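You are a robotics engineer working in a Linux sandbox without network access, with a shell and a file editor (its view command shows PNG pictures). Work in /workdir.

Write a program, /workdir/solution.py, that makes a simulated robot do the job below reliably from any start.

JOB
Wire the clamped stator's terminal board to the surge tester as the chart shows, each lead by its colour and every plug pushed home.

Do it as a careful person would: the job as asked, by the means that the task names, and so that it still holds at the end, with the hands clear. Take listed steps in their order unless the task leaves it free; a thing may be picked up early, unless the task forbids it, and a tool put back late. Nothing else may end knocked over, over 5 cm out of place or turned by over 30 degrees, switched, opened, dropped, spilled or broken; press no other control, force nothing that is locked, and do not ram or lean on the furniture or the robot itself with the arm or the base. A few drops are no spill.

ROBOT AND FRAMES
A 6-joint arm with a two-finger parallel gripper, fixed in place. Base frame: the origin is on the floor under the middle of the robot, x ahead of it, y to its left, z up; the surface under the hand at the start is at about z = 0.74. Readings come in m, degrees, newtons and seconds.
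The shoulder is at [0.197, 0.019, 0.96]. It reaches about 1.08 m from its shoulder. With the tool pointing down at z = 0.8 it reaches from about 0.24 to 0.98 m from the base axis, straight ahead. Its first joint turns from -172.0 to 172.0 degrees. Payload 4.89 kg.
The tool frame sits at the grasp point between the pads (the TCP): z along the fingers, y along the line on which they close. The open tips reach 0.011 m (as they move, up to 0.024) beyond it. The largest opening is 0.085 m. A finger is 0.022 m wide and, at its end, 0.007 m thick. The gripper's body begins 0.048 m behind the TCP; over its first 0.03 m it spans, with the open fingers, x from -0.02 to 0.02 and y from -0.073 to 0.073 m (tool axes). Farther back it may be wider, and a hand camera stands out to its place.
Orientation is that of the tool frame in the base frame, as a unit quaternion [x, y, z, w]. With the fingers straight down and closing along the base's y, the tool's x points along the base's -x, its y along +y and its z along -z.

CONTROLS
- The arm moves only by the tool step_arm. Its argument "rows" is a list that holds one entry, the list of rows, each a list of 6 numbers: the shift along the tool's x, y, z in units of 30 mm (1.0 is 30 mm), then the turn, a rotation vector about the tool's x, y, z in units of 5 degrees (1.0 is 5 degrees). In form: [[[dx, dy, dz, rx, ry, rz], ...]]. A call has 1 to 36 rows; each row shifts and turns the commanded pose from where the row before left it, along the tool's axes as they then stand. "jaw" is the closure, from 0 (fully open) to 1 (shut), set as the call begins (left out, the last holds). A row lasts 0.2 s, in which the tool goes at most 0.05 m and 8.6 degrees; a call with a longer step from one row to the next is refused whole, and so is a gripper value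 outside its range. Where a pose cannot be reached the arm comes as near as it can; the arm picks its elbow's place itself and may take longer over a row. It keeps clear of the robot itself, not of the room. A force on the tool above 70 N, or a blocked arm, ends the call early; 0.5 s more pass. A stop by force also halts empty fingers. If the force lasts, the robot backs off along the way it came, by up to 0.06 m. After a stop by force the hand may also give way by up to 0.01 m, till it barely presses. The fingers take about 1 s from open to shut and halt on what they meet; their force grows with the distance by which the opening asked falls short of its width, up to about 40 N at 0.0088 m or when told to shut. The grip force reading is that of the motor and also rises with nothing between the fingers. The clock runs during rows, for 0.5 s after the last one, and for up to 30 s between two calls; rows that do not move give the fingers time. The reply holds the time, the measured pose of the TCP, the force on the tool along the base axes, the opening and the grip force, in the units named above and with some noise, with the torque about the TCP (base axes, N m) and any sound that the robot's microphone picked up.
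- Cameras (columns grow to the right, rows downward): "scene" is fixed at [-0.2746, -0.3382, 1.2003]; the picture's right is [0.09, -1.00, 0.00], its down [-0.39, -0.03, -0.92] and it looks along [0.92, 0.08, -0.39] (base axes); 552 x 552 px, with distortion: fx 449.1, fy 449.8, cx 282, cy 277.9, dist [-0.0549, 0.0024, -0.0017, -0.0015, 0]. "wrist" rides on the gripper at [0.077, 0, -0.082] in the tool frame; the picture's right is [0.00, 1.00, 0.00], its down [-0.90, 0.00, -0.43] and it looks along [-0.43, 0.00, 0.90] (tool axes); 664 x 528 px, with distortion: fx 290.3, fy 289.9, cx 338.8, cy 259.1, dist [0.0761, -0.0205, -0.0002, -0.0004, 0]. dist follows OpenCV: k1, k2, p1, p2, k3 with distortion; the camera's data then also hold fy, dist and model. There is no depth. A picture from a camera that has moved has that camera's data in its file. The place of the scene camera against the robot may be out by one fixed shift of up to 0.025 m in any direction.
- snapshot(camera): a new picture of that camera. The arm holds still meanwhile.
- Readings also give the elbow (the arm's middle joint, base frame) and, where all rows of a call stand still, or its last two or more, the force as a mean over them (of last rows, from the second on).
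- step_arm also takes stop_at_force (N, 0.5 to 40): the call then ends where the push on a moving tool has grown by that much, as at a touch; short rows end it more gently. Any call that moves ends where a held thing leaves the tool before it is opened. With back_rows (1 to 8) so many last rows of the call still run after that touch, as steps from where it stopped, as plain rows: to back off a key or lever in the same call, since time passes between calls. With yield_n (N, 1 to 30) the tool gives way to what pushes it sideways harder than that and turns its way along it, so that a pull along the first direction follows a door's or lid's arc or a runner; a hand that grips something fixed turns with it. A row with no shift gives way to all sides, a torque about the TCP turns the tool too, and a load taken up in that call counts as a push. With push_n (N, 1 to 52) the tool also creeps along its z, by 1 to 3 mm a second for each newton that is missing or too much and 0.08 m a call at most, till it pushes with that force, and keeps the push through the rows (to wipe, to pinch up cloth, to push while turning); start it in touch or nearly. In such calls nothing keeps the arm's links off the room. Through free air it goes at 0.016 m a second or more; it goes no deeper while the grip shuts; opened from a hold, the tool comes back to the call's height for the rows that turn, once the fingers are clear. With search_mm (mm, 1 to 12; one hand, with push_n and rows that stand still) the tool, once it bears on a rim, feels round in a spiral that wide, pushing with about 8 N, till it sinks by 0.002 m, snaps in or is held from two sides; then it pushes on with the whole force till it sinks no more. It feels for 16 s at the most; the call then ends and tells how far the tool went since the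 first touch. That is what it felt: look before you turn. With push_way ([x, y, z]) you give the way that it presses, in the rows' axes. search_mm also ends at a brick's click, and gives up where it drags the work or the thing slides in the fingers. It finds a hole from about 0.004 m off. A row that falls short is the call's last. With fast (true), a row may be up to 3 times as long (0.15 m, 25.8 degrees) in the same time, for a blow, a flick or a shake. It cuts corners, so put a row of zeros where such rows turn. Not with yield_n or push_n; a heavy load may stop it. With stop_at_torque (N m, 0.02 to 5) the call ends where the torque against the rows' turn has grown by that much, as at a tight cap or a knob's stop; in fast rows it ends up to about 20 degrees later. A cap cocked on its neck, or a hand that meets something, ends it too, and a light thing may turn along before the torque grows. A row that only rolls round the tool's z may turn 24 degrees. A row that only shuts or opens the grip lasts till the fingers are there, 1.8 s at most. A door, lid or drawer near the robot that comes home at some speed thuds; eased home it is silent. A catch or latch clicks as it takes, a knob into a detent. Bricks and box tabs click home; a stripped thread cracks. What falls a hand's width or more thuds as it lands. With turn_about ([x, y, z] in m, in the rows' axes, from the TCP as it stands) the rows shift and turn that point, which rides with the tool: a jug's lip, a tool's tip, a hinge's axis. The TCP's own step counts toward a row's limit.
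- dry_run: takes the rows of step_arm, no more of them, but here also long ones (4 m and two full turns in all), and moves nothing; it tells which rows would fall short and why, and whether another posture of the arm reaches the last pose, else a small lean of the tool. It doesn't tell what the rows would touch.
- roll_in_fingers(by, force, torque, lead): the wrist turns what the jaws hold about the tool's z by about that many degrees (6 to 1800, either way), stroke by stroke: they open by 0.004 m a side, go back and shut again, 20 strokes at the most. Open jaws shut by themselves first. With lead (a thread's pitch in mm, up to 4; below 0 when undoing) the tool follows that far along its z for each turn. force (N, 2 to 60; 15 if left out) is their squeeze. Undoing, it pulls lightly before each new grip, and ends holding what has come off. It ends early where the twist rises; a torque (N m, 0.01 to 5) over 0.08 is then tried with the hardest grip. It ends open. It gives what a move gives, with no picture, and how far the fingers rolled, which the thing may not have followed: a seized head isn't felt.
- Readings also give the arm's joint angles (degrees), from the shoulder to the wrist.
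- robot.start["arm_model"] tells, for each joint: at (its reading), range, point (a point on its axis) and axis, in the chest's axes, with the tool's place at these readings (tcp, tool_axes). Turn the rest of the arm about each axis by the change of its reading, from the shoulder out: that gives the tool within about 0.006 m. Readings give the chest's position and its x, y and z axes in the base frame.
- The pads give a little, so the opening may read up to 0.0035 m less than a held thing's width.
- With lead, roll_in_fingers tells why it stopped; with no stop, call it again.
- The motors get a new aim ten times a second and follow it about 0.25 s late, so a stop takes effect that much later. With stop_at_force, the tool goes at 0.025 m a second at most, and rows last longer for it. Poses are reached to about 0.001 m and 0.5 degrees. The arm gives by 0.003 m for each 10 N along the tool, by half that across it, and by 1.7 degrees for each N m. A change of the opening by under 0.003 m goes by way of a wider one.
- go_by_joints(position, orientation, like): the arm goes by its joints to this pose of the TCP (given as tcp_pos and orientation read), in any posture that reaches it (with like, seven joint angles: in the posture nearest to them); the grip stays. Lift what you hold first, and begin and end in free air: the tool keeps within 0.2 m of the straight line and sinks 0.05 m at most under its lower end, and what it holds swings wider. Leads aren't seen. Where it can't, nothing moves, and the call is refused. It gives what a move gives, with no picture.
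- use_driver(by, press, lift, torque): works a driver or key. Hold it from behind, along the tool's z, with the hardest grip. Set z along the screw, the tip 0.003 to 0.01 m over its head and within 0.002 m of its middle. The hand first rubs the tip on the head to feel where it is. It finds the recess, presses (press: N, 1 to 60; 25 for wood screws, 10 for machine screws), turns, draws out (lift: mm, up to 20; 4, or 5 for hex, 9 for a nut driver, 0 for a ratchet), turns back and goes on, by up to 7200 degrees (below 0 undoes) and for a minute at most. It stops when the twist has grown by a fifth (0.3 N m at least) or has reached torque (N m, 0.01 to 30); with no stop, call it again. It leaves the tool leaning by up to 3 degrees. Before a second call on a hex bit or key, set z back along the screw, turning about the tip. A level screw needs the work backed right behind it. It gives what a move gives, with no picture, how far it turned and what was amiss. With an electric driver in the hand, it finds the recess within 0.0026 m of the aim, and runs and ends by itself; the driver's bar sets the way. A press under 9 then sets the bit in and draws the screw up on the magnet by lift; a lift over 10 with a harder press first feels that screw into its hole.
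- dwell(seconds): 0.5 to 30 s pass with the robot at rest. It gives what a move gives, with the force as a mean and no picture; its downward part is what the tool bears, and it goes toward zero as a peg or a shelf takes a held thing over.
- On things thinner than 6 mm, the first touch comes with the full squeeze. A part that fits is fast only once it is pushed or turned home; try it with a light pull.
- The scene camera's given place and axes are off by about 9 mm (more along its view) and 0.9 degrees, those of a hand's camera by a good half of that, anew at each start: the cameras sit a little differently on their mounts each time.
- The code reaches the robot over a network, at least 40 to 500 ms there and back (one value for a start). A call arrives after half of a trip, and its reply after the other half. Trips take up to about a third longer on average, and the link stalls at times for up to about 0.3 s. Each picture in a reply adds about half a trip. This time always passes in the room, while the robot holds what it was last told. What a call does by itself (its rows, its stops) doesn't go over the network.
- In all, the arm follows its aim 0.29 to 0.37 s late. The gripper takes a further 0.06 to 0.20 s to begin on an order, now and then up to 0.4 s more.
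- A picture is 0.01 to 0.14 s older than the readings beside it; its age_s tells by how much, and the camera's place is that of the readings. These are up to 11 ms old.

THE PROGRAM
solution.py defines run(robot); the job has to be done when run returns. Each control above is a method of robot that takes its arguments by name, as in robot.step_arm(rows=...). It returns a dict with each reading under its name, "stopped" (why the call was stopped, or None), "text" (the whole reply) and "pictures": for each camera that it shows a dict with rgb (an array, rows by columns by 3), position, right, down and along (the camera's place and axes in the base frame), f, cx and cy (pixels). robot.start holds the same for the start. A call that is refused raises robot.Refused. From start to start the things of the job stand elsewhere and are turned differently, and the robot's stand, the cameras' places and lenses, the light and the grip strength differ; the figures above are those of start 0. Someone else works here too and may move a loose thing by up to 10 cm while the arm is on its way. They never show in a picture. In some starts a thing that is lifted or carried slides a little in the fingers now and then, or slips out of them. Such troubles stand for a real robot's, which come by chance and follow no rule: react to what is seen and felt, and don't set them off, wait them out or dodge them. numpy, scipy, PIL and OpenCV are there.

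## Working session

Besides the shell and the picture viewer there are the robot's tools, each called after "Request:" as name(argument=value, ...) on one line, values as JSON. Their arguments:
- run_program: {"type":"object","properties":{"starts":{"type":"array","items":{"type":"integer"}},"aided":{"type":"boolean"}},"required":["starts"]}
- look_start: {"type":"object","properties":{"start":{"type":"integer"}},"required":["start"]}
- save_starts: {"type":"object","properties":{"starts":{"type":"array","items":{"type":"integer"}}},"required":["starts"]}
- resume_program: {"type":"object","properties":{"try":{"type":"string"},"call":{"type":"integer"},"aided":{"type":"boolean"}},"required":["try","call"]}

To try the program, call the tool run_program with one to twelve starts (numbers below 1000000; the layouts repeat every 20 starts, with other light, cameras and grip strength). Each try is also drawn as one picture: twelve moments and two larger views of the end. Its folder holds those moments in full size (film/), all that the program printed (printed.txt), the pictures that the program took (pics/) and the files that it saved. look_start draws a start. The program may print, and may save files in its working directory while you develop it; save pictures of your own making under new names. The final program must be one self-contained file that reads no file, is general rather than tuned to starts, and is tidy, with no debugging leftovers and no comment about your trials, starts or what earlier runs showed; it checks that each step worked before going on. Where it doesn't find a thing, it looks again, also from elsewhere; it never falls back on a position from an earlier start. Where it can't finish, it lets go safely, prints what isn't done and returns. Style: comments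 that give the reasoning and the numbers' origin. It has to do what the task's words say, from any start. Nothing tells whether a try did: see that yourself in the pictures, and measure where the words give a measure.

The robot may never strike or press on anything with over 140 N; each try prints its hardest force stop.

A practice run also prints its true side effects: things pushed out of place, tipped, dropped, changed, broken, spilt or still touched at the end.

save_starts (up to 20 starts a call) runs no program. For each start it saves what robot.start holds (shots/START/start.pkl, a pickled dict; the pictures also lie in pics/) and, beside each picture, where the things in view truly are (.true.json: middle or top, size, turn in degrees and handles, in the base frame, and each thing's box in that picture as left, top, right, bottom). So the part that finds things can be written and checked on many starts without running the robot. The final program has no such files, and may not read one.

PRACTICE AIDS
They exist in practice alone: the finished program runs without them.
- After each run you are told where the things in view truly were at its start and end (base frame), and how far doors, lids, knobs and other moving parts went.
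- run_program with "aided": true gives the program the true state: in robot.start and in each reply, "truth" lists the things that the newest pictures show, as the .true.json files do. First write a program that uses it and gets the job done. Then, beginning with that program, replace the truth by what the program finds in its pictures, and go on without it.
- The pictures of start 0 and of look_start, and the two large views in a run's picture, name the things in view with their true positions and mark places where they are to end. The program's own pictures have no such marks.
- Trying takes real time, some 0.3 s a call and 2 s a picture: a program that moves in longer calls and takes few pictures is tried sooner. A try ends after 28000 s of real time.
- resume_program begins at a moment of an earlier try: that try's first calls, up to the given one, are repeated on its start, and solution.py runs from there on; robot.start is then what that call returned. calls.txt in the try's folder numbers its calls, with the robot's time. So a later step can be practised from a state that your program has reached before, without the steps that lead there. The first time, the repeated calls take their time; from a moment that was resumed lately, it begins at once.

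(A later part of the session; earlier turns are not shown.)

```bash
cd /workdir && cat src/a_head.py src/b_arm.py
```

```text
"""Wire the stator's terminal board to the surge tester as the chart shows.

1. The hand camera finds both socket panels, whose rings also calibrate its mount.  The chart gives each socket's colour.
2. A loose plug is found by its colour and outline.  The fingers take it leaning along it, so that rolling the hand over
   sets it upright.  Its pin is dabbed into the socket's mouth, and it is pushed until it snaps and sits flat.
3. A plug that the leaning hand cannot get at is first moved by its body, its pin or its cable.  A lead whose far end is
   out of sight is pulled out again and laid out anew.
4. At the end, and whenever a plug is heard to pop, all sockets are looked at and doubtful plugs are pressed in again.

Units are metres, radians and newtons.  A pose is (place, axes as columns) in the base frame.  The sizes of things were
measured with the hand camera and by touch; where things are is found anew each time.  Costs and scores only rank choices.
"""
from contextlib import suppress
from itertools import product

import numpy as np
import cv2
from scipy.ndimage import minimum_filter
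from scipy.optimize import least_squares, linear_sum_assignment
from scipy.spatial.transform import Rotation as Rot

UP = np.array([0.0, 0.0, 1.0])


def unit(v):
    v = np.asarray(v, float)
    return v / np.linalg.norm(v, axis=-1, keepdims=True)


def heading(angle):
    """Level unit vector at this angle (radians) from the base's x."""
    return np.array([np.cos(angle), np.sin(angle), 0.0])


def bearing(v):
    return np.arctan2(v[1], v[0])


def wrap(angle):
    return (angle + np.pi) % (2 * np.pi) - np.pi


class View:
    """One picture and its camera.  `mount` (shift, rotation vector; camera axes) corrects the given place."""

    def __init__(self, pic, mount=np.zeros(6)):
        self.rgb = pic["rgb"]
        # For finding edges: colour counts three times, so that a shadow's rim is not taken for a thing's.
        self.tones = cv2.GaussianBlur(self.rgb.astype(np.float32), (0, 0), 0.7)
        self.tones += 2 * (self.tones - self.tones.mean(2, keepdims=True))
        self.K = np.array([[pic["f"], 0, pic["cx"]], [0, pic.get("fy", pic["f"]), pic["cy"]], [0, 0, 1.0]])
        self.dist = np.array(pic.get("dist", np.zeros(5)), float)
        self.given_pos = np.array(pic["position"], float)
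        self.given_axes = Rot.from_matrix(np.array([pic["right"], pic["down"], pic["along"]], float).T).as_matrix()
        self.set_mount(mount)

    def set_mount(self, mount):
        self.pos = self.given_pos + self.given_axes @ mount[:3]
        self.axes = self.given_axes @ Rot.from_rotvec(mount[3:]).as_matrix()

    def project(self, points):
        """Pixels of base-frame points; those behind or far beside the lens land outside the picture."""
        q = (np.asarray(points, float) - self.pos) @ self.axes
        depth = np.maximum(q[..., 2], 1e-4)
        x, y = q[..., 0] / depth, q[..., 1] / depth
        k1, k2, p1, p2, k3 = self.dist
        r2 = np.minimum(x * x + y * y, 2.5)   # the picture's corners are at about 2; far beyond them the lens model folds back
        gain = 1 + r2 * (k1 + r2 * (k2 + r2 * k3))
        xd = x * gain + 2 * p1 * x * y + p2 * (r2 + 2 * x * x)
        yd = y * gain + p1 * (r2 + 2 * y * y) + 2 * p2 * x * y
        uv = np.stack([self.K[0, 0] * xd + self.K[0, 2], self.K[1, 1] * yd + self.K[1, 2]], -1)
        return np.where((q[..., 2:] > 1e-3) & (x * x + y * y < 2.5)[..., None], uv, -1000.0)

    def rays(self, pixels):
        n = cv2.undistortPoints(np.array(pixels, float).reshape(-1, 1, 2), self.K, self.dist).reshape(-1, 2)
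        return unit(np.c_[n, np.ones(len(n))] @ self.axes.T)

    def inside(self, uv, margin=2):
        h, w = self.rgb.shape[:2]
        return (uv[..., 0] > margin) & (uv[..., 0] < w - 1 - margin) & (uv[..., 1] > margin) & (uv[..., 1] < h - 1 - margin)


def sample(image, uv):
    """Bilinear values of an image at pixels of any array shape."""
    flat = np.asarray(uv, np.float32).reshape(-1, 2)
    n = len(flat)
    block = np.zeros((-(-n // 1024) * 1024, 2), np.float32)   # remap takes at most 32767 a side
    block[:n] = flat
    out = cv2.remap(image, block.reshape(-1, 1024, 2), None, cv2.INTER_LINEAR, borderMode=cv2.BORDER_REPLICATE)
    return out.reshape((-1,) + image.shape[2:])[:n].reshape(np.shape(uv)[:-1] + image.shape[2:])

# ---------------------------------------------------------------- the arm

WIDE = 0.085   # the gripper's largest opening


class Trouble(Exception):
    """A step did not work; the text says what was seen or felt."""


SETBACKS = (Trouble, ValueError, IndexError, cv2.error)   # the others come from a fit to a picture that shows nothing usable


def tool_axes(yaw, tilt, roll):
    """Tool axes (columns) with the fingers leaning out along `yaw` by `tilt` from straight down (radians).

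    With roll 0 the hand camera hangs below the leaning hand, with roll pi it rides on top."""
    return (Rot.from_euler("ZY", [yaw, np.pi - tilt]) * Rot.from_euler("z", roll)).as_matrix()


class Kinematics:
    """The arm's joints in closed form, with link sizes from robot.start["arm_model"].

    The elbow is always up; the wrist has two postures.  Turned over (`sense` -1), its housings stand above a hand
    that leans outward, well clear of the bench.  The plain posture (`sense` 1) reaches up to 0.2 m farther."""

    def __init__(self, start, sense):
        self.sense = sense
        model = start["arm_model"]
        point, axis = np.array(model["point"]), np.array(model["axis"])
        side = axis[1]
        self.base = point[0] + np.array(start["chest position"])
        self.upper, self.fore = (np.linalg.norm(np.cross(v, side)) for v in (point[3] - point[1], point[4] - point[3]))
        self.offset = (point[5] - point[0]) @ side
        self.wrist = (point[5] - point[6]) @ axis[5]
        self.tool = (np.array(model["tcp"]) - point[5]) @ axis[6]
        # A degree off every end stop; the elbow stays bent, but not so far that the hand meets the upper arm,
        # and the wrist stays off its singular pose.
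        self.limits = np.radians(np.array(model["range"])[[0, 1, 3, 4, 5, 6]] + [1, -1])
        self.limits[0, 1] = np.radians(90)
        self.limits[2] = np.radians([10, 139])
        self.limits[4] = np.sort(np.radians([18, 162]) * sense)

    def joints(self, pos, R):
        """Joint angles for many poses at once; nan where a pose is out of reach."""
        pos, R = np.atleast_2d(pos), np.reshape(R, (-1, 3, 3))
        z = R[:, :, 2]
        d = pos - self.tool * z - self.base
        with np.errstate(invalid="ignore"):
            q1 = np.arctan2(d[:, 1], d[:, 0]) - np.arcsin(self.offset / np.hypot(d[:, 0], d[:, 1]))
            out = np.c_[np.cos(q1), np.sin(q1), 0 * q1]
            side = np.cross(UP, out)
            link = unit(np.cross(z, side))
            pitch = np.arctan2(-link[:, 2], (link * out).sum(1)) + np.pi * (self.sense < 0)
            link *= self.sense
            q5 = wrap(np.arctan2(-(z * side).sum(1), (z * np.cross(side, link)).sum(1)) + np.pi / 2)
            q6 = np.arctan2((R[:, :, 1] * link).sum(1), -(R[:, :, 0] * link).sum(1))
            d = d - self.wrist * link
            a, b = (d * out).sum(1), d[:, 2]
            q3 = np.arccos((a * a + b * b - self.upper ** 2 - self.fore ** 2) / (2 * self.upper * self.fore))
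            q2 = np.arctan2(a, b) - np.arctan2(self.fore * np.sin(q3), self.upper + self.fore * np.cos(q3))
        return np.c_[q1, q2, q3, q2 + q3 - pitch, q5, q6]

    @staticmethod
    def mast(q):
        """The least angles of the first two joints at which the arm stays off the robot's mast and head, as dry_run gives them."""
        upper = np.interp(q[:, 1], np.radians([30, 40, 50, 60]), np.radians([-108, -114, -127, -146]))
        fore = np.interp(q[:, 1] + q[:, 2], np.radians([68, 85, 100, 110]), np.radians([-80, -100, -108, -146]))
        elbow = np.interp(q[:, 0], np.radians([20, 35, 60, 80, 130]), np.radians([-45, -19, -13, -11, 7]))
        return np.c_[np.maximum(upper, fore), elbow]

    def margin(self, q):
        """How far the joints stay within their limits."""
        return np.nan_to_num(np.c_[q - self.limits[:, 0], self.limits[:, 1] - q, q[:, :2] - self.mast(q)].min(1), nan=-9)

    def forward(self, q):
        """Tool places, tool axes and points along the forearm and wrist for rows of joint angles."""
        q1, q2, q3, q4, q5, q6 = np.atleast_2d(q).T[:, :, None]
        out = np.c_[np.cos(q1), np.sin(q1), 0 * q1]
        side = np.cross(UP, out)
        elbow = self.base + self.upper * (out * np.sin(q2) + UP * np.cos(q2))
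        first = elbow + self.fore * (out * np.sin(q2 + q3) + UP * np.cos(q2 + q3))
        link = out * np.cos(q2 + q3 - q4) - UP * np.sin(q2 + q3 - q4)
        second = first + self.offset * side + self.wrist * link
        z = np.cross(side, link) * np.sin(q5) + side * np.cos(q5)
        x = -link * np.cos(q6) - np.cross(z, link) * np.sin(q6)
        links = np.stack([(elbow + first) / 2, first, first + self.offset * side, second], 1)
        return second + self.tool * z, np.stack([x, np.cross(z, x), z], 2), links


def hand_balls(opening):
    """The hand as balls (x, y, z, radius) in the tool frame, from the gripper's data and its outline in the scene picture."""
    half = opening / 2
    balls = [(0, 0, z, 0.039) for z in (-0.125, -0.16, -0.2)] + [(0.083, 0, -0.096, 0.021), (0, 0, -0.068, 0.02)]
    for s in (-1, 1):
        balls += [(x, s * (half + 0.0035), z, 0.0035) for x in (-0.0075, 0.0075) for z in (0.0205, 0.005)]
        balls += [(x, s * (half + 0.014), -0.018, 0.009) for x in (-0.006, 0.006)]
        balls += [(0, s * (half * 0.6 + 0.032), -0.042, 0.016), (0, s * 0.052, -0.075, 0.018), (0, s * 0.025, -0.075, 0.02)]
        balls += [(-0.045, s * 0.008, z, 0.013) for z in (-0.095, -0.115)]
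    return np.array(balls)


def hand_in_picture(view, pose, opening):
    """Mask of the pixels that the fingers and the palm cover."""
    mask = np.zeros(view.rgb.shape[:2], np.uint8)
    half = opening / 2
    tip = 0.0245 - 0.0135 * (opening / WIDE) ** 2   # the tips reach 11 mm beyond the TCP when open and 24 mm when shut
    # Boxes (x, y from, y to, z from, z to) round the pad, the finger's links and the palm.
    for x, y0, y1, z0, z1 in ((0.012, half - 0.0005, half + 0.009, tip - 0.04, tip + 0.001),
                              (0.010, half + 0.005, half + 0.020, tip - 0.045, tip - 0.014),
                              (0.019, half + 0.001, half + 0.028, -0.07, tip - 0.040),
                              (0.019, 0.5 * half - 0.003, 0.075, -0.07, tip - 0.056),
                              (0.015, -0.001, 0.075, -0.07, -0.052)):
        for s in (-1, 1):
            corners = np.array([(a, s * b, c) for a in (-x, x) for b in np.linspace(y0, y1, 5) for c in np.linspace(z0, z1, 5)])
            uv = view.project(pose[0] + corners @ pose[1].T)
            cv2.fillConvexPoly(mask, cv2.convexHull(uv[uv[:, 0] > -999].astype(np.int32)), 255)
    return mask


def moved(pose, shift):
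    return pose[0] + shift, pose[1]


def between(a, b):
    """Poses at most 1 cm and 3 degrees apart on the straight way from pose a to pose b."""
    turn = Rot.from_matrix(a[1].T @ b[1]).as_rotvec()
    n = int(max(np.linalg.norm(b[0] - a[0]) / 0.01, np.linalg.norm(turn) / np.radians(3))) + 1
    return [(a[0] + (b[0] - a[0]) * f, a[1] @ Rot.from_rotvec(turn * f).as_matrix()) for f in np.arange(1, n + 1) / n]


def through(*poses):
    return [pose for a, b in zip(poses, poses[1:]) for pose in between(a, b)]


class Arm:
    """Moves the tool along paths of poses (place, axes) and keeps the newest reading."""

    def __init__(self, robot):
        self.robot = robot
        self.postures = [Kinematics(robot.start, sense) for sense in (-1, 1)]
        self.kin = self.postures[int(robot.start["joint angles"][5] > 0)]
        self.mount = np.zeros(6)
        self.sounds = ""
        self.take(robot.start)
        self.aim = self.pose

    def take(self, reading):
        self.reading = reading
        self.pose = (np.array(reading["tcp_pos"], float), Rot.from_quat(reading["orientation"]).as_matrix())
        self.width = reading["width"]
        self.force = np.array(reading.get("mean force", reading["wrist_force"]), float)

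    def call(self, control, **arguments):
        try:
            reply = control(**arguments)
        except self.robot.Refused as refusal:
            raise Trouble(f"a move was refused: {refusal}")
        self.sounds += str(reply.get("heard", ""))
        return reply

    def heard(self, sound):
        """How often this sound has been heard so far.  A plug goes home with a "snap" and comes out with a "pop"."""
        return self.sounds.count(sound)

    def look(self):
        view = View(self.call(self.robot.snapshot, camera="wrist")["pictures"]["wrist"], self.mount)
        view.hand = hand_in_picture(view, self.pose, self.width)
        return view

    def send(self, rows, **options):
        """Returns whether the rows ran to their end."""
        self.take(self.call(self.robot.step_arm, rows=[[[float(v) for v in row] for row in rows]], **options))
        return not self.reading["stopped"] and "out of reach" not in self.reading["text"]

    def follow(self, path, step=0.042, settle=1, opening=None, **options):
        """Run through the poses, `step` metres a row, then rest for `settle` rows.  Returns whether the arm got to the end.

        A row may go 0.05 m and 8.6 degrees at most; it is given in units of 30 mm and 5 degrees, 36 rows to a call."""
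        path = [self.aim] + list(path)
        places = np.array([p for p, _ in path])
        turns = Rot.from_matrix(np.array([R for _, R in path]))
        effort = np.maximum(np.linalg.norm(np.diff(places, axis=0), axis=1) / step,
                            (turns[:-1].inv() * turns[1:]).magnitude() / np.radians(8))
        marks = np.r_[0, np.cumsum(effort + 1e-9)]
        # A short last row lets the lagging arm catch up.
        stops = np.linspace(0, marks[-1], int(np.ceil(marks[-1])) + 1)[1:]
        if len(stops) > 2:
            stops = np.r_[stops[:-1], marks[-1] - 0.3, marks[-1]]
        rows, (here, axes) = [], self.aim
        for stop in stops:
            k = min(np.searchsorted(marks, stop), len(marks) - 1) - 1
            f = (stop - marks[k]) / (marks[k + 1] - marks[k])
            place = places[k] + (places[k + 1] - places[k]) * f
            new = (turns[k] * Rot.from_rotvec((turns[k].inv() * turns[k + 1]).as_rotvec() * f)).as_matrix()
            rows.append(np.r_[axes.T @ (place - here) / 0.03, np.degrees(Rot.from_matrix(axes.T @ new).as_rotvec()) / 5])
            here, axes = place, new
        rows += [np.zeros(6)] * settle
        if opening is not None:
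            options["jaw"] = 1 - opening / WIDE
        for part in np.array_split(rows, -(-len(rows) // 36)):
            if not self.send(part, **options):
                self.aim = self.pose
                return False
        self.aim = path[-1]
        return True

    def go(self, place, axes=None, **options):
        return self.follow(between(self.aim, (place, self.aim[1] if axes is None else axes)), **options)

    def trim(self):
        """At rest in free air, take the measured pose as the one that the next rows start from."""
        self.aim = self.pose

    def grip(self, opening):
        self.send([np.zeros(6)], jaw=1 - opening / WIDE)

    def go_by_joints(self, place, axes, kin):
        """The readings list seven joints, of which the third is fixed at zero."""
        like = np.insert(np.degrees(kin.joints(place, axes)[0]), 2, 0)
        self.take(self.call(self.robot.go_by_joints, position=place.tolist(), orientation=Rot.from_matrix(axes).as_quat().tolist(),
                            like=like.tolist()))
        self.aim, self.kin = self.pose, self.postures[int(self.reading["joint angles"][5] > 0)]
```

```bash
cd /workdir && cat src/z_run.py
```

```text
# ---------------------------------------------------------------- the job

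class Job(Shifter):
    """Decides afresh after every step, from what stands in the sockets and what is seen on the table."""

    PATIENCE, STEPS = 16, 100   # tries for one plug, and for all

    def __init__(self, robot):
        super().__init__(robot)
        self.wanted = []                                  # the chart's colour for each socket
        self.tried = {colour: [] for colour in COLOURS}   # what has been tried since a plug of this colour last went home
        self.presses = [0] * 12                           # how often the hand has gone to press each socket's plug in again
        self.felt = set()                                 # the sockets at which it got there since it last took a lead
        self.doubted = []                                 # the sockets whose plugs did not look home at the last check
        self.pops, self.checked = 0, False                # pops heard until then, and whether nothing was touched since

    def burden(self, plug, sight):
        """How much it speaks against taking this plug next.

        A cable drags along what lies on it, and an outer plug's cable sweeps its twin against the units.  A lead
        that has been begun is finished before more cables come to lie on it."""
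        covers = 6 * np.sqrt(sight.covers(plug)) + 3 * np.sqrt(sum(map(sight.covers, sight.twins(plug))))
        return (covers + 0.8 * sight.sweeps(plug) + 10 * abs(self.bench.local(plug.middle)[1]) + 5 * (1 - plug.quality)
                + 0.5 * self.worn(plug.middle, 0.01) - 2.5 * len(self.sockets_with(plug.colour)) + 0.4 * len(self.tried[plug.colour]))

    def empty_sockets(self, colour):
        return [socket for socket in range(12) if self.wanted[socket] == colour and socket not in self.standing]

    def socket_for(self, plug):
        """The nearer socket comes first, so that the twin is dragged least."""
        return min(self.empty_sockets(plug.colour), key=lambda socket: np.linalg.norm(self.bench.sockets[socket] - plug.face))

    def choose(self, colours):
        """The colour to work on next, and a sight that shows a loose plug of it, if one was found."""
        begun = [colour for colour in colours if self.sockets_with(colour)]
        sight = self.find(begun or colours)
        if not sight:
            self.phantoms = []
            return min(begun or colours, key=lambda colour: len(self.tried[colour])), None
        plug = min((p for p in sight.plugs if p.colour in colours), key=lambda p: self.burden(p, sight))
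        note("seen", *["%s %.2f %.1f," % (p.colour[:3], p.quality, self.burden(p, sight)) for p in sight.plugs], [p.colour[:3] for p in sight.doubtful])
        self.side = np.sign(self.bench.local(plug.face)[1])
        self.threaded = any(map(sight.covers, [plug] + sight.twins(plug)))
        if (self.tried[plug.colour] or plug.quality < 0.9 or unit(sight.eye - plug.face)[2] < 0.8
                or not self.plan(plug, sight.others(plug), self.socket_for(plug))):
            # While nothing can be done, the look moves along the cable, of which the fingers hide much.
            back = 0.06 * (self.tried[plug.colour].count(None) % 3)
            closer = self.overview(plug.middle - plug.way * back, 0.25 + back / 2)
            own = [p for p in closer.plugs if p.colour == plug.colour]
            if all(p.gap(plug.middle) > 0.01 for p in own):
                self.phantoms.append(plug.middle)
            if own or plug.quality < 0.9:
                sight = closer
        return plug.colour, sight

    def work_on(self, colour, sight):
        """Do the simplest thing for this lead that is possible and has not failed too often."""
        tried = self.tried[colour]
        self.wary = bool(tried)
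        plugs = [p for p in sight.plugs if p.colour == colour] if sight else []
        burdens = [self.burden(p, sight) for p in plugs]
        # Each failure of a way adds 1 to its rank.  A plug with a cable close along it is better moved first.
        options = [(rank + burden - min(burdens), way, (plug, sight, self.socket_for(plug))) for plug, burden in zip(plugs, burdens)
                   for way, rank in ((self.connect, 3.6 * (sight.cables.flanks(plug) > 0.5)),
                                     (self.move_plug, 1.5), (self.draw_cable, 2.6))]
        if self.sockets_with(colour) and (plugs or not sight or len(tried) > 2):
            options.append((5.2 - 0.25 * len(tried), self.haul, (colour, self.empty_sockets(colour)[0])))
        # After the plug has been shifted, taking it as it lies deserves a fresh try.
        counts = tried if not tried or tried[-1] == self.connect else [way for way in tried if way != self.connect]
        for _, way, arguments in sorted(options, key=lambda option: option[0] + counts.count(option[1])):
            note("==", colour, arguments[-1], way.__name__, len(plugs), len(tried))
            tried.append(way)
            if way(*arguments):
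                return
            tried.pop()
        tried += [None] * (1 if sight else 4)
        raise Trouble(f"the {colour} plug lies where the hand cannot get at it" if plugs else f"no loose {colour} plug was seen")

    def check_sockets(self):
        """Look at the sockets from six sides, and feel for every plug that is not as it should be.

        A slow pull on a cable can draw a plug without a sound, so this is done at the end as well as after a pop."""
        bench, unsure = self.bench, self.unsure
        self.pops, self.unsure = self.arm.heard("pop"), None
        views = [self.look_at(panel.mean(0) + 0.02 * UP, 0.27, yaw=bench.yaw + turn, lean=0.8)
                 for panel in np.split(bench.sockets, 2) for turn in (0.6, 0, -0.6)]
        self.doubted = []
        for socket, colour in enumerate(self.wanted):
            # A plug shows by 0.14 or more, an empty socket mostly by less than 0.11.  One that is home fits flush by -0.02
            # or more, one that rests unlatched mostly by less than -0.1.  Cables can spoil both, so touch counts for more.
            shows, flush = standing_plug(views, bench.sockets[socket], colour)
            note("home?", socket, shows, flush)
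            looks_home = min(shows - 0.13, flush + 0.04) > -0.06 * (socket in self.felt)
            if socket in self.standing and not looks_home or socket == unsure and shows > 0.13:
                self.doubted.append(socket)
        again = [socket for socket in self.doubted if self.presses[socket] < 3]
        note("doubted", self.doubted, again)
        self.checked = not again
        for socket in again:
            while self.presses[socket] < 3:
                self.presses[socket] += 1
                if self.press_in(socket, self.wanted[socket]):
                    self.felt.add(socket)
                    self.tried[self.wanted[socket]] = []
                    break

    def recover(self):
        """After trouble: put down what the hand holds and take the hand away."""
        try:
            if self.holding():
                self.set_down()
            self.let_go()
            self.rise()
        except Trouble as trouble:
            print(trouble)

    def wire(self):
        """Take step after step until every plug stands and has been checked, or nothing is left to try."""
        for _ in range(self.STEPS):
            colours, before = [c for c in self.open_colours() if len(self.tried[c]) < self.PATIENCE], set(self.standing)
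            try:
                if self.pops < self.arm.heard("pop") or self.unsure is not None or not (colours or self.checked):
                    self.check_sockets()
                elif colours:
                    self.checked, self.felt = False, set()
                    self.work_on(*self.choose(colours))
                else:
                    break
            except SETBACKS as trouble:
                print(f"Trying again: {trouble}")
                note("trouble", trouble)
                self.recover()
            for socket in set(self.standing) - before:
                self.tried[self.wanted[socket]], self.spots, self.presses[socket] = [], [], 0

    def do(self):
        self.wanted = self.study()
        # The side far from the shoulder is cleared first, since a lead from the cramped side may have to be laid out there.
        self.side = np.sign(self.bench.local(self.base)[1]) * -1
        for side in (-self.side, self.side):
            with suppress(*SETBACKS):
                self.overview(self.bench.at(0.05, 0.33 * side))
        self.wire()
        # The hand ends open and well above the leads.
        self.travel(self.viewpoint(self.bench.at(-0.04, 0, PANEL_HEIGHT), 0.35, self.bench.yaw), opening=WIDE)


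def run(robot):
    job = Job(robot)
    try:
        job.do()
    except Trouble as trouble:
        print(trouble)
    if not job.wanted:
        print("Not done: no lead is wired")
    for socket, colour in enumerate(job.wanted):
        place = f"socket {socket % 6 + 1} of the {'tester' if socket >= 6 else 'terminal board'}"
        if socket not in job.standing:
            print(f"Not done: {place} lacks its {colour} plug")
        elif socket in job.doubted:
            print(f"Not done: the {colour} plug in {place} does not look home")
```

```bash
cd /workdir && sed -n 1,260p src/x_hands.py
```

```text
# ---------------------------------------------------------------- taking a plug and pushing it home

PAD_CORNER = np.array([-0.011, 0.0, 0.024])   # the corner of a nearly shut pad that is lowest in a leaning hand
ROUND_PLUG = 0.024   # opening that clears a plug by 4.5 mm a side, too little to gather a cable in with it
LOOK_UP = 0.05       # height over a grasp from which the plug is seen between the fingers
THICK, THIN = (0.0125, 0.0162), (0.0006, 0.0055)   # what the shut fingers read on a plug's body, and on a pin or a cable


def plug_in_hand(slant):
    """Face and way, in tool axes, of a plug taken from the table at this angle between its pin and the fingers.

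    The pads' corner reaches 6.5 mm below the plug's axis, 1 mm short of the table."""
    way = np.array([np.sin(slant), 0, np.cos(slant)])
    above = np.array([np.cos(slant), 0, -np.sin(slant)])
    return PAD_CORNER + 0.0065 * above + (0.0065 * (np.tan(slant) - 1 / np.tan(slant)) / 2 + HOLD) * way, way


def grasp_pose(plug, slant):
    """The pose in which the fingers, leaning along a lying plug with the camera on top, hold it at this slant."""
    axes = tool_axes(bearing(plug.way), np.pi / 2 - slant + np.arcsin(plug.way[2]), np.pi)
    return plug.face - axes @ plug_in_hand(slant)[0], axes


def upright_pose(point, held, yaw):
    """The pose in which the held plug points straight down with its face at `point`, the fingers leaning out along `yaw`."""
    face, way = held
    axes = tool_axes(yaw, np.arctan2(way[0], way[2]), 0)
    axes = Rot.from_rotvec(np.cross(axes @ way, -UP)).as_matrix() @ axes
    return point - axes @ face, axes


def slip(held, now):
    """By how much a plug has turned in the fingers, and how far it has slid out of them."""
    (face, way), (new_face, new_way) = held, now
    return np.arctan2(new_way[0], new_way[2]) - np.arctan2(way[0], way[2]), (new_face - face - HOLD * (new_way - way)) @ new_way


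def at_height(pose, z):
    return np.r_[pose[0][:2], z], pose[1]


def fingers_fit(pose, opening, others):
    """Whether the fingers' ends, which are 3.5 mm thick to either side of these points, stay 1 mm off other plugs."""
    points = pose[0] + np.array([(x, s * (opening / 2 + 0.0035), z) for s in (-1, 1) for x in (-0.009, 0, 0.009)
                                 for z in (0.021, 0.012, 0.003)]) @ pose[1].T
    return all(other.gap(points).min() > 0.0045 for other in others)


class Hands(Scout):
    """Takes plugs from the table and puts them into sockets."""

    def __init__(self, robot):
        super().__init__(robot)
        self.gripped = None     # the widths that the fingers read for as long as they hold what they were closed on
        self.wary = False       # whether the lead at hand has given trouble, so that it is carried slowly
        self.threaded = False   # whether another lead passes over the one at hand
        self.spots = []         # where something has been gripped or laid since the last plug went home
        self.unsure = None      # the socket at which a plug left the fingers, so that it may or may not stand there

    def worn(self, points, radius):
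        """How often each of these places has been tried in vain."""
        return sum((np.linalg.norm(points - spot, axis=-1) < radius for spot in self.spots), np.zeros(np.shape(points)[:-1]))

    def turning_path(self, start, goal, face, corners, kin, gap):
        """Poses that take a held plug's face through corners (u, v, h) while the hand turns over, or None."""
        roll = (kin.joints(*goal) - kin.joints(*start))[0, 5]
        if np.isnan(roll):
            return None
        a, b = (Rot.from_matrix(pose[1]).as_euler("ZYZ") for pose in (start, goal))
        turn = np.array([wrap(b[0] - a[0]), b[1] - a[1], roll + wrap(b[2] - a[2] - roll)])
        first, last = (self.bench.local(pose[0] + pose[1] @ face) for pose in (start, goal))
        corners = np.array([first, *corners, last])
        marks = np.r_[0, np.cumsum(np.linalg.norm(np.diff(corners, axis=0), axis=1) + 1e-6)]
        along = np.linspace(0, marks[-1], max(70, int(marks[-1] / 0.01)))
        points = self.bench.origin + np.array([np.interp(along, marks, c) for c in corners.T]).T @ self.bench.frame
        # The turn is made over that share of the way on which the arm has room for it.
        for begin, end in ((0.15, 0.85), (0.4, 1.0), (0.0, 0.5), (0.65, 1.0)):
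            angles = a + ramp((along - marks[1]) / (marks[-1] - marks[1]), begin, end)[:, None] * turn
            if corners[:, 2].max() > 0.3:
                angles += self.steering(points, angles, face, kin, gap)
            axes = Rot.from_euler("ZYZ", angles).as_matrix()
            path = list(zip(points - axes @ face, axes))
            if self.passable(path, 0.015, gap, kin):
                return path
        return None

    def steering(self, points, angles, face, kin, gap):
        """The least changes of the hand's yaw and lean that keep a high path within the arm's reach and end stops.

        It is the cheapest way through a grid of such changes, which is searched at every fifth point."""
        changes = np.stack(np.meshgrid(np.arange(-7, 8) * 0.17, np.arange(-8, 3) * 0.15, [0], indexing="ij"), -1)[:, :, 0]
        size = np.linalg.norm(changes, axis=-1)
        keys, tables = np.linspace(0, len(points) - 1, len(points) // 5).astype(int), [np.where(size, np.inf, 0)]
        for k in keys[1:]:
            axes = Rot.from_euler("ZYZ", angles[k] + changes.reshape(-1, 3)).as_matrix()
            gaps = self.clearance(list(zip(points[k] - axes @ face, axes)), 0.015, kin).reshape(size.shape)
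            tables.append(minimum_filter(tables[-1], 3, mode="nearest") + np.where(gaps > gap, size + 3 * (gaps < 0.01), np.inf))
            if np.isinf(tables[-1].min()):
                return 0
        way = [np.zeros(3)]
        for table in tables[-2::-1]:
            way.insert(0, changes.reshape(-1, 3)[np.where(np.abs(changes - way[0]).max(-1) < 0.2, table, np.inf).argmin()])
        return np.array([np.interp(np.arange(len(points)), keys, column) for column in np.transpose(way)]).T

    def carry_path(self, start, held, socket, yaw, kin, gap, detour=()):
        """Poses that take a held plug to above a socket and turn it upright, or None.

        After the corners of the detour, if any, the way leads over the table in front of the panels, so that the
        cable trails there and not over the sockets, and high enough to pass over the other leads."""
        point = self.bench.sockets[socket]
        u, v, h = self.bench.local(start[0] + start[1] @ held[0])
        for high in (0.18, 0.155, 0.13) if len(self.standing) > 1 else (0.13,):
            goal = upright_pose(point + UP * (high - PANEL_HEIGHT), held, yaw)
            for lane, rise in ((-0.10, 0.06), (-0.10, 0.12), (-0.13, 0.06), (-0.05, 0.12)):
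                corners = [(u, v, max(rise, h)), *detour]
                corners += [(min(lane, u), np.clip(corners[-1][1], -0.25, 0.25), high), (lane, self.bench.local(point)[1], high)]
                path = self.turning_path(start, goal, held[0], corners, kin, gap)
                if path:
                    return path
        return None

    def lifting_paths(self, start, held, socket, yaw, kin, landing):
        """The way up and the way down of a carry that lifts the whole lead clear and lets its far plug down at `landing`, or None.

        The hand rises over the cable, so that what lies across it slides off nearly in its place.  At 0.46 m the
        far plug touches down; drawn toward the robot, it tips over so that its pin points away."""
        u, v, _ = self.bench.local(start[0] + start[1] @ (held[0] - 0.13 * held[1]))
        to_u, to_v, _ = self.bench.local(landing)
        for top, back in product((0.6, 0.55), (0.2, 0.12)):
            path = self.carry_path(start, held, socket, yaw, kin, 0.002,
                                   [(u, v, 0.3), (u, v, top), (to_u, to_v, top), (to_u, to_v, 0.46), (to_u - back, to_v, 0.27)])
            if path:
                k = max(k for k, (place, _) in enumerate(path) if place[2] > self.bench.table + 0.52)
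                return path[:k], path[k:]
        return None

    def insertion_yaws(self, held, socket, kin):
        """The directions of the fingers with which a plug so held can go into the socket, with their gaps to other leads."""
        yaws = self.bench.yaw + np.radians(np.arange(-90, 91, 10))
        home = [upright_pose(self.bench.sockets[socket] - UP * 0.002, held, yaw) for yaw in yaws]
        boxes = self.obstacles(but=socket)
        good = self.clearance(home, ROUND_PLUG, kin, boxes) > 0.001
        for shift in (lambda axes: UP * 0.09, lambda axes: axes[:, 2] * -0.07):
            good &= self.clearance([moved(pose, shift(pose[1])) for pose in home], ROUND_PLUG, kin, boxes) > 0
        # A standing plug's cable arches up to 7 cm over the panel.
        return yaws[good], self.clearance(home, ROUND_PLUG, kin, self.obstacles(0.02, 0.07, socket))[good]

    def plan(self, plug, others, socket, postures=None):
        """The best way to take this plug and put it in: (posture, slant, yaw at the socket), or None.

        Under 30 degrees of slant the hand would meet the table at the grasp; over 45 it would lean on standing plugs."""
        bench = self.bench
        mates = self.sockets_with(plug.colour)
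        side = np.sign(((bench.sockets[mates[0]] if mates else plug.face) - bench.sockets[socket]) @ bench.left)
        options = []
        for kin in postures or self.arm.postures:
            for slant in np.radians([30, 35, 40, 45]):
                grasp, held = grasp_pose(plug, slant), plug_in_hand(slant)
                if (self.clearance([grasp, moved(grasp, UP * LOOK_UP)], ROUND_PLUG, kin).min() < 0.003
                        or not fingers_fit(grasp, ROUND_PLUG, others)):
                    continue
                for yaw, gap in zip(*self.insertion_yaws(held, socket, kin)):
                    roll = np.sign((kin.joints(*upright_pose(bench.sockets[socket], held, yaw)) - kin.joints(*grasp))[0, 5])
                    # The cable ends up on the side to which the hand rolls; a hand turned that way lets it fall to the front.
                    cost = (abs(yaw - bench.yaw - roll * 0.9) + 0.8 * (roll != side) + 3 * abs(slant - np.radians(32))
                            + 25 * max(-gap, 0) + 0.4 * (kin is not self.arm.kin) + 0.3 * (kin.sense > 0))
                    options.append((cost, kin, slant, yaw))
        for _, kin, slant, yaw in sorted(options, key=lambda o: o[0])[:20]:
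            if self.carry_path(grasp_pose(plug, slant), plug_in_hand(slant), socket, yaw, kin, 0.002):
                return kin, slant, yaw
        return None

    def handiness(self, middles, yaws, others, postures=None):
        """For plugs that would lie so: 1 if they and slightly different ones can be taken, less if only some can."""
        bench = self.bench
        ways = np.c_[np.cos(yaws), np.sin(yaws), 0 * yaws]
        faces = middles + ways * BODY / 2
        u, v, _ = bench.local(middles).T
        # The table ends 0.21 m in front of the panels' middle and 0.6 m to either side.
        free = (u > -0.15) & (np.abs(v) < 0.52) & (np.minimum(bench.room(faces + ways * PIN), bench.room(faces - ways * BODY)) > 0.012)
        for other in others:
            free &= other.gap(middles) > 0.03
        slant, share = np.radians(35), np.zeros(len(faces))
        for swivel in (-0.25, 0, 0.25) if free.any() else ():
            axes = Rot.from_euler("ZYZ", [(yaw + swivel, np.pi / 2 + slant, np.pi) for yaw in yaws[free]]).as_matrix()
            poses = list(zip(faces[free] - axes @ plug_in_hand(slant)[0], axes))
            share[free] += np.max([(self.clearance(poses, 0.045, kin) > 0.004) * (0.9 if kin.sense > 0 else 1)
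                                   for kin in postures or self.arm.postures], 0) / 3
        return share

    def landing(self, colour, sight, near):
        """A free and handy place for the far plug of a lifted lead, on the same side of the panels as the place `near`."""
        bench = self.bench
        side = np.sign(bench.local(near)[1])
        places = np.array([bench.at(u, v * side, RADIUS) for u in np.arange(0.06, 0.19, 0.03) for v in np.arange(0.24, 0.43, 0.03)])
        # The plug comes to lie up to 9 cm nearer than the hand was when it touched down, and some 2 cm to either side.
        rests = [places - bench.away * back + bench.left * aside for back, aside in ((0.03, 0), (0.06, -0.02), (0.06, 0.02), (0.09, 0))]
        others = [p for p in sight.plugs + sight.doubtful if p.colour != colour]
        cost = sum(1.5 * (1 - self.handiness(rest, np.full(len(rest), bench.yaw), others)) + sight.cables.clutter(rest, 0.02, colour)
                   + 20 * np.maximum(0.07 - bench.room(rest), 0) for rest in rests)
        return places[(cost + 4 * np.linalg.norm(places - near, axis=1) + self.worn(places, 0.001)).argmin()]

    def twin_landing(self, plug, sight):
        """Where this plug's twin is to land if their lead has to be lifted clear, else None.

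        A lead that is threaded through another would carry that along like a ring on a string."""
        lift = not self.sockets_with(plug.colour) and (self.threaded or sight.sweeps(plug))
        return self.landing(plug.colour, sight, plug.middle) if lift else None

    def reach(self, goal):
        """Go gently to a pose in two legs; the second makes up for what the joints' friction left over in the first."""
        arm = self.arm
        short = moved(goal, unit(arm.aim[0] - goal[0]) * 0.012)
        if arm.go(*short, step=0.02, settle=2, stop_at_force=7):
            arm.go(goal[0] + short[0] - arm.pose[0], goal[1], step=0.004, settle=2, stop_at_force=7)
        # A finger that stands on a cable stays 4 mm high, which still gives a grip.
        if arm.pose[0][2] - goal[0][2] > 0.005:
            raise Trouble("the fingers did not get down beside the plug")

    def close(self, widths):
        """Shut the fingers, and check by their opening that they hold the right thing and nothing with it."""
        self.arm.grip(0)
        self.arm.trim()
        self.gripped = widths
        note("grip", self.arm.width, self.arm.force)
        if not widths[0] < self.arm.width < widths[1]:
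            self.gripped = None
            raise Trouble(f"the fingers closed to {self.arm.width * 1000:.1f} mm, not on what they were meant for alone")

    def holding(self):
        return self.gripped is not None and self.arm.width > self.gripped[0]

    def let_go(self):
        """Open and lift the hand.  If it has carried a lead, it comes upright, so that the cable slides off the fingers."""
        arm, carried, self.gripped = self.arm, self.gripped, None
        if arm.width < 0.02:
            arm.grip(ROUND_PLUG)
        arm.trim()
        place, axes = arm.aim
        tips, lean, paths = place + 0.02 * axes[:, 2], np.arccos(np.clip(-axes[2, 2], -1, 1)), []
        for rest in (0.1, 0.3, 0.5) if carried and lean > 0.7 else ():
            turn = Rot.from_rotvec(unit(np.cross(UP, axes[:, 2])) * (lean - rest)).as_matrix()
            steep = (tips + turn @ (place - tips) + 0.02 * UP, turn @ axes)
            paths.append(through(arm.aim, steep, moved(steep, 0.06 * UP)))
        plain = between(arm.aim, self.raised(arm.aim, place[2] + 0.05))
        self.move(next((path for path in paths if self.passable(path, ROUND_PLUG, 0)), plain), step=0.02, settle=0)

    def grip_plug(self, plug, kin, pose_for, opening=ROUND_PLUG):
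        """Look at a lying plug once more from just above and close the fingers on it.  Returns the plug as gripped."""
        arm = self.arm
        self.travel(moved(pose_for(plug), UP * LOOK_UP), kin, opening=ROUND_PLUG)
        near = fit_lying(arm.look(), plug)
        note("near", near.quality, (near.face - plug.face) * 1000, near.way[2])
        if near.quality < 0.6:
            raise Trouble("the plug is not where it was seen")
        if self.clearance([pose_for(near)], opening)[0] < 0:
            raise Trouble("there is no room for the hand at the plug")
        if opening != ROUND_PLUG:
            arm.grip(opening)
```

```bash
cd /workdir && sed -n 260,510p src/x_hands.py
```

```text
            arm.grip(opening)
        self.reach(pose_for(near))
        self.close(THICK if opening == ROUND_PLUG else THIN)
        return near

    def carry(self, path, step=0.03, settle=2, pull=None):
        """Take the held plug along a path, stopping at this pull if one is given, and check that it is still there."""
        arrived = self.arm.follow(path, step, settle, **{"stop_at_force": pull} if pull else {})
        if not self.holding():
            raise Trouble("the plug slipped out of the fingers")
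        if not arrived:
            raise Trouble(f"the hand was stopped on its way: {self.arm.reading['stopped'] or 'out of reach'}")

    def connect(self, plug, sight, socket):
        """Take a plug as it lies and put it into its socket.  Returns whether there was a way to."""
        plan = self.plan(plug, sight.others(plug), socket)
        if plan:
            kin, slant, yaw = plan
            note("plan", kin.sense, np.degrees(slant), np.degrees(yaw - self.bench.yaw), self.bench.local(plug.face))
            self.spots.append(plug.middle)
            self.deliver(self.grip_plug(plug, kin, lambda p: grasp_pose(p, slant)), socket, yaw, self.twin_landing(plug, sight))
        return bool(plan)

    def deliver(self, plug, socket, yaw, landing):
        """Put the plug just gripped into its socket, lifting its lead clear on the way if there is a `landing` for its twin."""
        arm = self.arm
        place, axes = arm.pose
        held = (plug.face - place) @ axes * [1, 0, 1], unit(plug.way @ axes * [1, 0, 1])
        path = self.carry_path(arm.aim, held, socket, yaw, arm.kin, -0.004)
        if not path:
            raise Trouble("there is no way from here to the socket")
        lifting = landing is not None and self.lifting_paths(arm.aim, held, socket, yaw, arm.kin, landing)
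        note("lift", landing is not None and self.bench.local(landing), bool(lifting))
        self.put_in(plug.colour, held, socket, yaw, path, lifting)

    def put_in(self, colour, held, socket, yaw, path, lifting):
        """Carry the held plug along the lifting paths, if any, or else the plain one, and push it home.

        If it does not get there or will not go in, it goes back along the plain path to the table."""
        try:
            if lifting:
                # A guarded move is slow, and let down slowly the far plug skates up to 0.25 m on its pin.
                self.carry(lifting[0], settle=0, pull=8)
                self.carry(lifting[1], step=0.042)
            else:
                self.carry(path, pull=5 if self.wary or self.among_loops(path[:1])[0] else None)
            self.unsure = socket
            self.seat(held, socket, yaw)
        except Trouble:
            if self.holding():
                # A lead that was caught on its way up is not drawn taut a second time.
                caught, self.unsure = lifting and self.unsure is None, None
                self.go_back(path, 4 if caught else 12)
            raise
        self.standing[socket], self.unsure = colour, None
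        self.withdraw()

    def go_back(self, path, pull):
        """Take the held plug back along a path to just above its start, unless this pull holds it up."""
        arm = self.arm
        k = np.argmin([np.linalg.norm((p - arm.pose[0]) * [1, 1, 0.3]) + 0.1 * np.linalg.norm(R - arm.pose[1]) for p, R in path])
        back = through(arm.aim, at_height(arm.aim, max(path[k][0][2], arm.aim[0][2])), path[k])
        arm.follow(back + [pose for pose in path[k::-1] if pose[0][2] > path[0][0][2] + 0.025], stop_at_force=pull)

    def set_down(self):
        """Lower what the hand holds till it touches, so that it does not fall when the fingers open."""
        arm = self.arm
        lowest = (arm.aim[0] + np.array([PAD_CORNER, PAD_CORNER * [-1, 1, 1]]) @ arm.aim[1].T)[:, 2].min()
        if lowest > self.bench.table + 0.005:
            arm.go(*moved(arm.aim, UP * (self.bench.table + 0.002 - lowest)), step=0.004, stop_at_force=3)

    def measure_hold(self, held):
        """The plug's place in the fingers, seen against two backgrounds."""
        arm = self.arm
        sights = [(arm.look(), arm.pose)]
        self.carry([moved(arm.aim, -0.015 * UP - 0.02 * self.bench.away)])
        sights.append((arm.look(), arm.pose))
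        face, way = plug_between_fingers(sights, held)
        turn, slide = slip(held, (face, way))
        note("held", *held, np.degrees(turn), slide * 1000, face[1] * 1000)
        # The pictures may be out by -7 to 4 degrees and by 2 mm; within that, the grasp itself tells more.
        if -7 < np.degrees(turn) < 4:
            face, way = held[0] * [1, 0, 1] + [0, face[1], 0] + held[1] * slide * (abs(slide) > 0.002), held[1]
        return face, way

    def seat(self, held, socket, yaw):
        """From above its socket, push the held plug home until it snaps."""
        arm, point = self.arm, self.bench.sockets[socket]
        above, tried = arm.aim[0][2], []
        for attempt in range(4):
            held = self.measure_hold(held)
            # Each attempt comes from another side, so that the cables lie differently.
            yaws = sorted(self.insertion_yaws(held, socket, arm.kin)[0], key=lambda y: abs(y - yaw) + sum(abs(y - t) < 0.3 for t in tried))
            # The hand keeps its height while it turns, unless the wrist's end stop is in the way up there.
            ways = [(y, between(arm.aim, at_height(upright_pose(point, held, y), z)))
                    for y in yaws for z in (arm.aim[0][2], point[2] + 0.12)]
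            yaw, path = next((way for way in ways if self.passable(way[1], 0.015, 0)), (yaw, None))
            if not path or not 0.25 < held[1][0] < 0.75:   # a slant of 15 to 49 degrees
                raise Trouble("the plug has slid in the fingers")
            tried.append(yaw)
            home = upright_pose(point, held, yaw)
            self.carry(path, settle=0)
            # The hand may come down on another lead's arch, which gives way to a firmer push.
            if arm.go(*moved(home, UP * (PIN + 0.008)), step=0.02, settle=2, stop_at_force=9 + 4 * attempt):
                for stroke in (2 * attempt, 2 * attempt + 1, None):
                    snaps = arm.heard("snap")
                    home = self.find_mouth(home)
                    if not home:
                        break
                    snapped, lowest = self.push_home(home, snaps), arm.pose[0][2]
                    if snapped and self.sits_flat():
                        return
                    self.draw_out(0.017)
                    if not snapped and lowest < home[0][2] - 0.004:
                        raise Trouble("the plug gave way in the fingers instead of going in")
                    if stroke is not None:
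                        # The plug's face has stopped on a squeezed cable; this much higher the pin's tip is 1 mm over the panel.
                        self.rake(at_height(home, lowest + 0.0142 + 0.0006 * snapped), stroke)
            arm.trim()
            self.carry([moved(arm.aim, UP * 0.03)], step=0.01, settle=0)
            self.carry(between(arm.aim, at_height(arm.aim, above)), pull=5)
        raise Trouble("the plug did not go into its socket")

    def find_mouth(self, home):
        """Dab the pin on the panel till it sinks in.  Returns `home` moved to where it did, or None.

        Sliding the pin about under a push would turn the plug in the fingers.  Each dab goes to where the mouth
        most likely is: the aim is out by some 1.7 mm along the fingers and 1 mm across, now and then by more."""
        def taken(offsets):
            """The chance that the mouth takes a pin which comes down this far off its middle."""
            return ramp(np.linalg.norm(offsets[..., :2], axis=-1), 0.0016, 0.0008)

        arm, ahead = self.arm, heading(bearing(home[1][:, 2]))
        along, across = (m.ravel() * 0.0005 for m in np.mgrid[-16:17, -8:9])
        spots = along[:, None] * ahead + across[:, None] * np.cross(UP, ahead)
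        belief = (1 + ((along / 0.0017) ** 2 + (across / 0.001) ** 2) / 4) ** -3
        lag = (arm.aim[0] - arm.pose[0]) * [1, 1, 0]   # what the joints' friction has left over
        heights = []
        for _ in range(14):
            spot = spots[(taken(spots[:, None] - spots) @ belief).argmax()]
            over = moved(home, spot + lag + UP * (PIN + 0.004))
            arm.follow([at_height(arm.aim, over[0][2]), over, at_height(over, home[0][2] + 0.005)], step=0.003, settle=2, stop_at_force=6)
            heights.append(arm.pose[0][2] - home[0][2])
            # On the panel the pin leaves the plug 14 to 16 mm high; a little lower, it is sticking in the mouth.
            if 0.0105 < heights[-1] < (heights[-2] - 0.0017 if len(heights) > 1 else 0.013):
                note("stick", heights[-1] * 1000)
                arm.go(*at_height(arm.aim, home[0][2] + 0.005), step=0.003, settle=2, stop_at_force=10)
            off = arm.pose[0] - home[0]
            note("in", spot * 1000, off * 1000, arm.force)
            if self.holding() and off[2] < 0.0105:
                return moved(home, off * [1, 1, 0])
            # Touches that keep coming too early, or later and later, show that the plug is not held as measured.
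            astray = len(heights) > 2 and (min(heights[-3:]) > 0.0185 or max(heights[-2:]) < np.median(heights[:3]) - 0.0008)
            if astray or not self.holding():
                return None
            belief *= 1 - 0.9 * taken(spots - off)
            lag += 0.5 * (spot - off) * [1, 1, 0]
        return None

    def push_home(self, home, snaps, strokes=3):
        """Press the plug down; returns whether there have been more snaps than `snaps`.

        The detent takes 12 to 17 N and the arm gives 3 mm for 10 N; from about 22 N on the plug slides in the fingers."""
        arm = self.arm
        for depth in 0.0065 + 0.0025 * np.arange(strokes):
            arm.go(*at_height(arm.aim, home[0][2] - depth), step=0.002, settle=3)
            note("home", (arm.pose[0] - home[0]) * 1000, arm.force, arm.heard("snap") - snaps)
            if arm.force[2] > (12 if arm.heard("snap") > snaps else 21) or arm.reading["stopped"]:
                break
        return arm.heard("snap") > snaps

    def sits_flat(self):
        """Take the push off a plug that has snapped.  On the panel it rises by 0.2 mm at most, on a cable by 0.5 mm or more."""
        arm, pressed = self.arm, self.arm.pose[0][2]
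        arm.go(*arm.pose, settle=2)
        if arm.force[2] > 0:
            arm.go(*moved(arm.aim, UP * 0.0003 * (arm.force[2] + 1)), settle=2)
        note("flat", (arm.pose[0][2] - pressed) * 1000, arm.force)
        return arm.pose[0][2] - pressed < 0.00035

    def draw_out(self, height):
        """Lift the held plug out of its socket.  Returns whether it was heard to pop."""
        arm, pops = self.arm, self.arm.heard("pop")
        arm.go(*at_height(arm.aim, arm.pose[0][2] + height), step=0.004, settle=2)
        return arm.heard("pop") > pops

    def rake(self, centre, stroke):
        """Use the pin, which is just over the panel at the pose `centre`, to push aside a cable that has got under the plug."""
        arm, bench = self.arm, self.bench
        note("rake", stroke, arm.force)
        angles = bench.yaw + np.arange(16) * np.pi / 8
        steps = np.arange(0.003, 0.064, 0.003)
        free = [0.003 * np.argmax(np.r_[self.clearance([moved(centre, heading(a) * s) for s in steps], 0.015) < 0.003, True])
                for a in angles]

        def spot(angle, distance, up=0.0):
            room = np.interp(angle, angles, free, period=2 * np.pi)
            return moved(centre, heading(angle) * min(distance, room) + UP * up)

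        # Ever wider spirals take turns with straight strokes to each side.
        if stroke % 2 == 0:
            path = [spot(2 * np.pi * t, (0.02 + 0.008 * stroke) * min(t, 1)) for t in np.linspace(0, 2, 97)]
        else:
            angle = bench.yaw + {1: np.pi, 3: 0, 5: np.pi / 2, 7: -np.pi / 2}[stroke]
            path = [spot(0, 0, 0.02), spot(angle + np.pi, 0.016, 0.02), spot(angle + np.pi, 0.016), spot(angle, 0.06)]
        arm.follow(path, step=0.008, settle=0, stop_at_force=8)
        arm.follow(through(arm.aim, moved(arm.aim, UP * 0.003), moved(centre, UP * 0.003)), step=0.008, settle=2, stop_at_force=8)

    def withdraw(self):
        """Take the push off a standing plug, open, and leave along the fingers and then upward."""
        arm = self.arm
        self.gripped = None
        arm.go(*arm.pose, settle=0)
        arm.grip(ROUND_PLUG)
        arm.trim()
        arm.go(arm.aim[0] - arm.aim[1][:, 2] * 0.06, step=0.02, stop_at_force=4)
        self.rise()

    def reach_standing(self, home, kin):
        """Set the open fingers round a plug that stands in its socket, coming along them."""
        self.travel(moved(home, home[1][:, 2] * -0.07), kin, opening=ROUND_PLUG)
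        self.reach(home)

    def press_in(self, socket, colour):
        """Feel for a plug in a socket and push it home if there is one.  Returns whether the fingers could tell."""
        arm, held = self.arm, plug_in_hand(np.radians(35))
        ways = [(gap - (kin is not arm.kin), kin, yaw) for kin in arm.postures for yaw, gap in zip(*self.insertion_yaws(held, socket, kin))]
        if not ways:
            raise Trouble("there is no room for the hand at a standing plug")
        # Each try comes from another side, in case a cable was in the way.
        _, kin, yaw = max(ways, key=lambda way: way[0] - 0.02 * self.worn(self.bench.sockets[socket] - 0.05 * heading(way[2]), 0.02))
        self.spots.append(self.bench.sockets[socket] - 0.05 * heading(yaw))
        # Held 5 mm higher than usual, the plug can be pushed all the way before the fingers meet the panel.
        home = upright_pose(self.bench.sockets[socket] + UP * 0.005, held, yaw)
        self.reach_standing(home, kin)
        # If a cable holds the hand up by 4 mm, the fingers would close on the plug's boot and tell nothing.
        if np.linalg.norm(arm.pose[0] - home[0]) < 0.0035:
            arm.grip(0)
        note("press", socket, arm.width, np.degrees(yaw - self.bench.yaw), kin.sense)
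        found, empty = THICK[0] < arm.width < THICK[1], arm.width < THIN[1]
        if found:
            self.standing[socket] = colour
            self.push_home(home, arm.heard("snap"), strokes=5)
        elif empty:
            self.standing.pop(socket, None)
        self.withdraw()
        return found or empty
```

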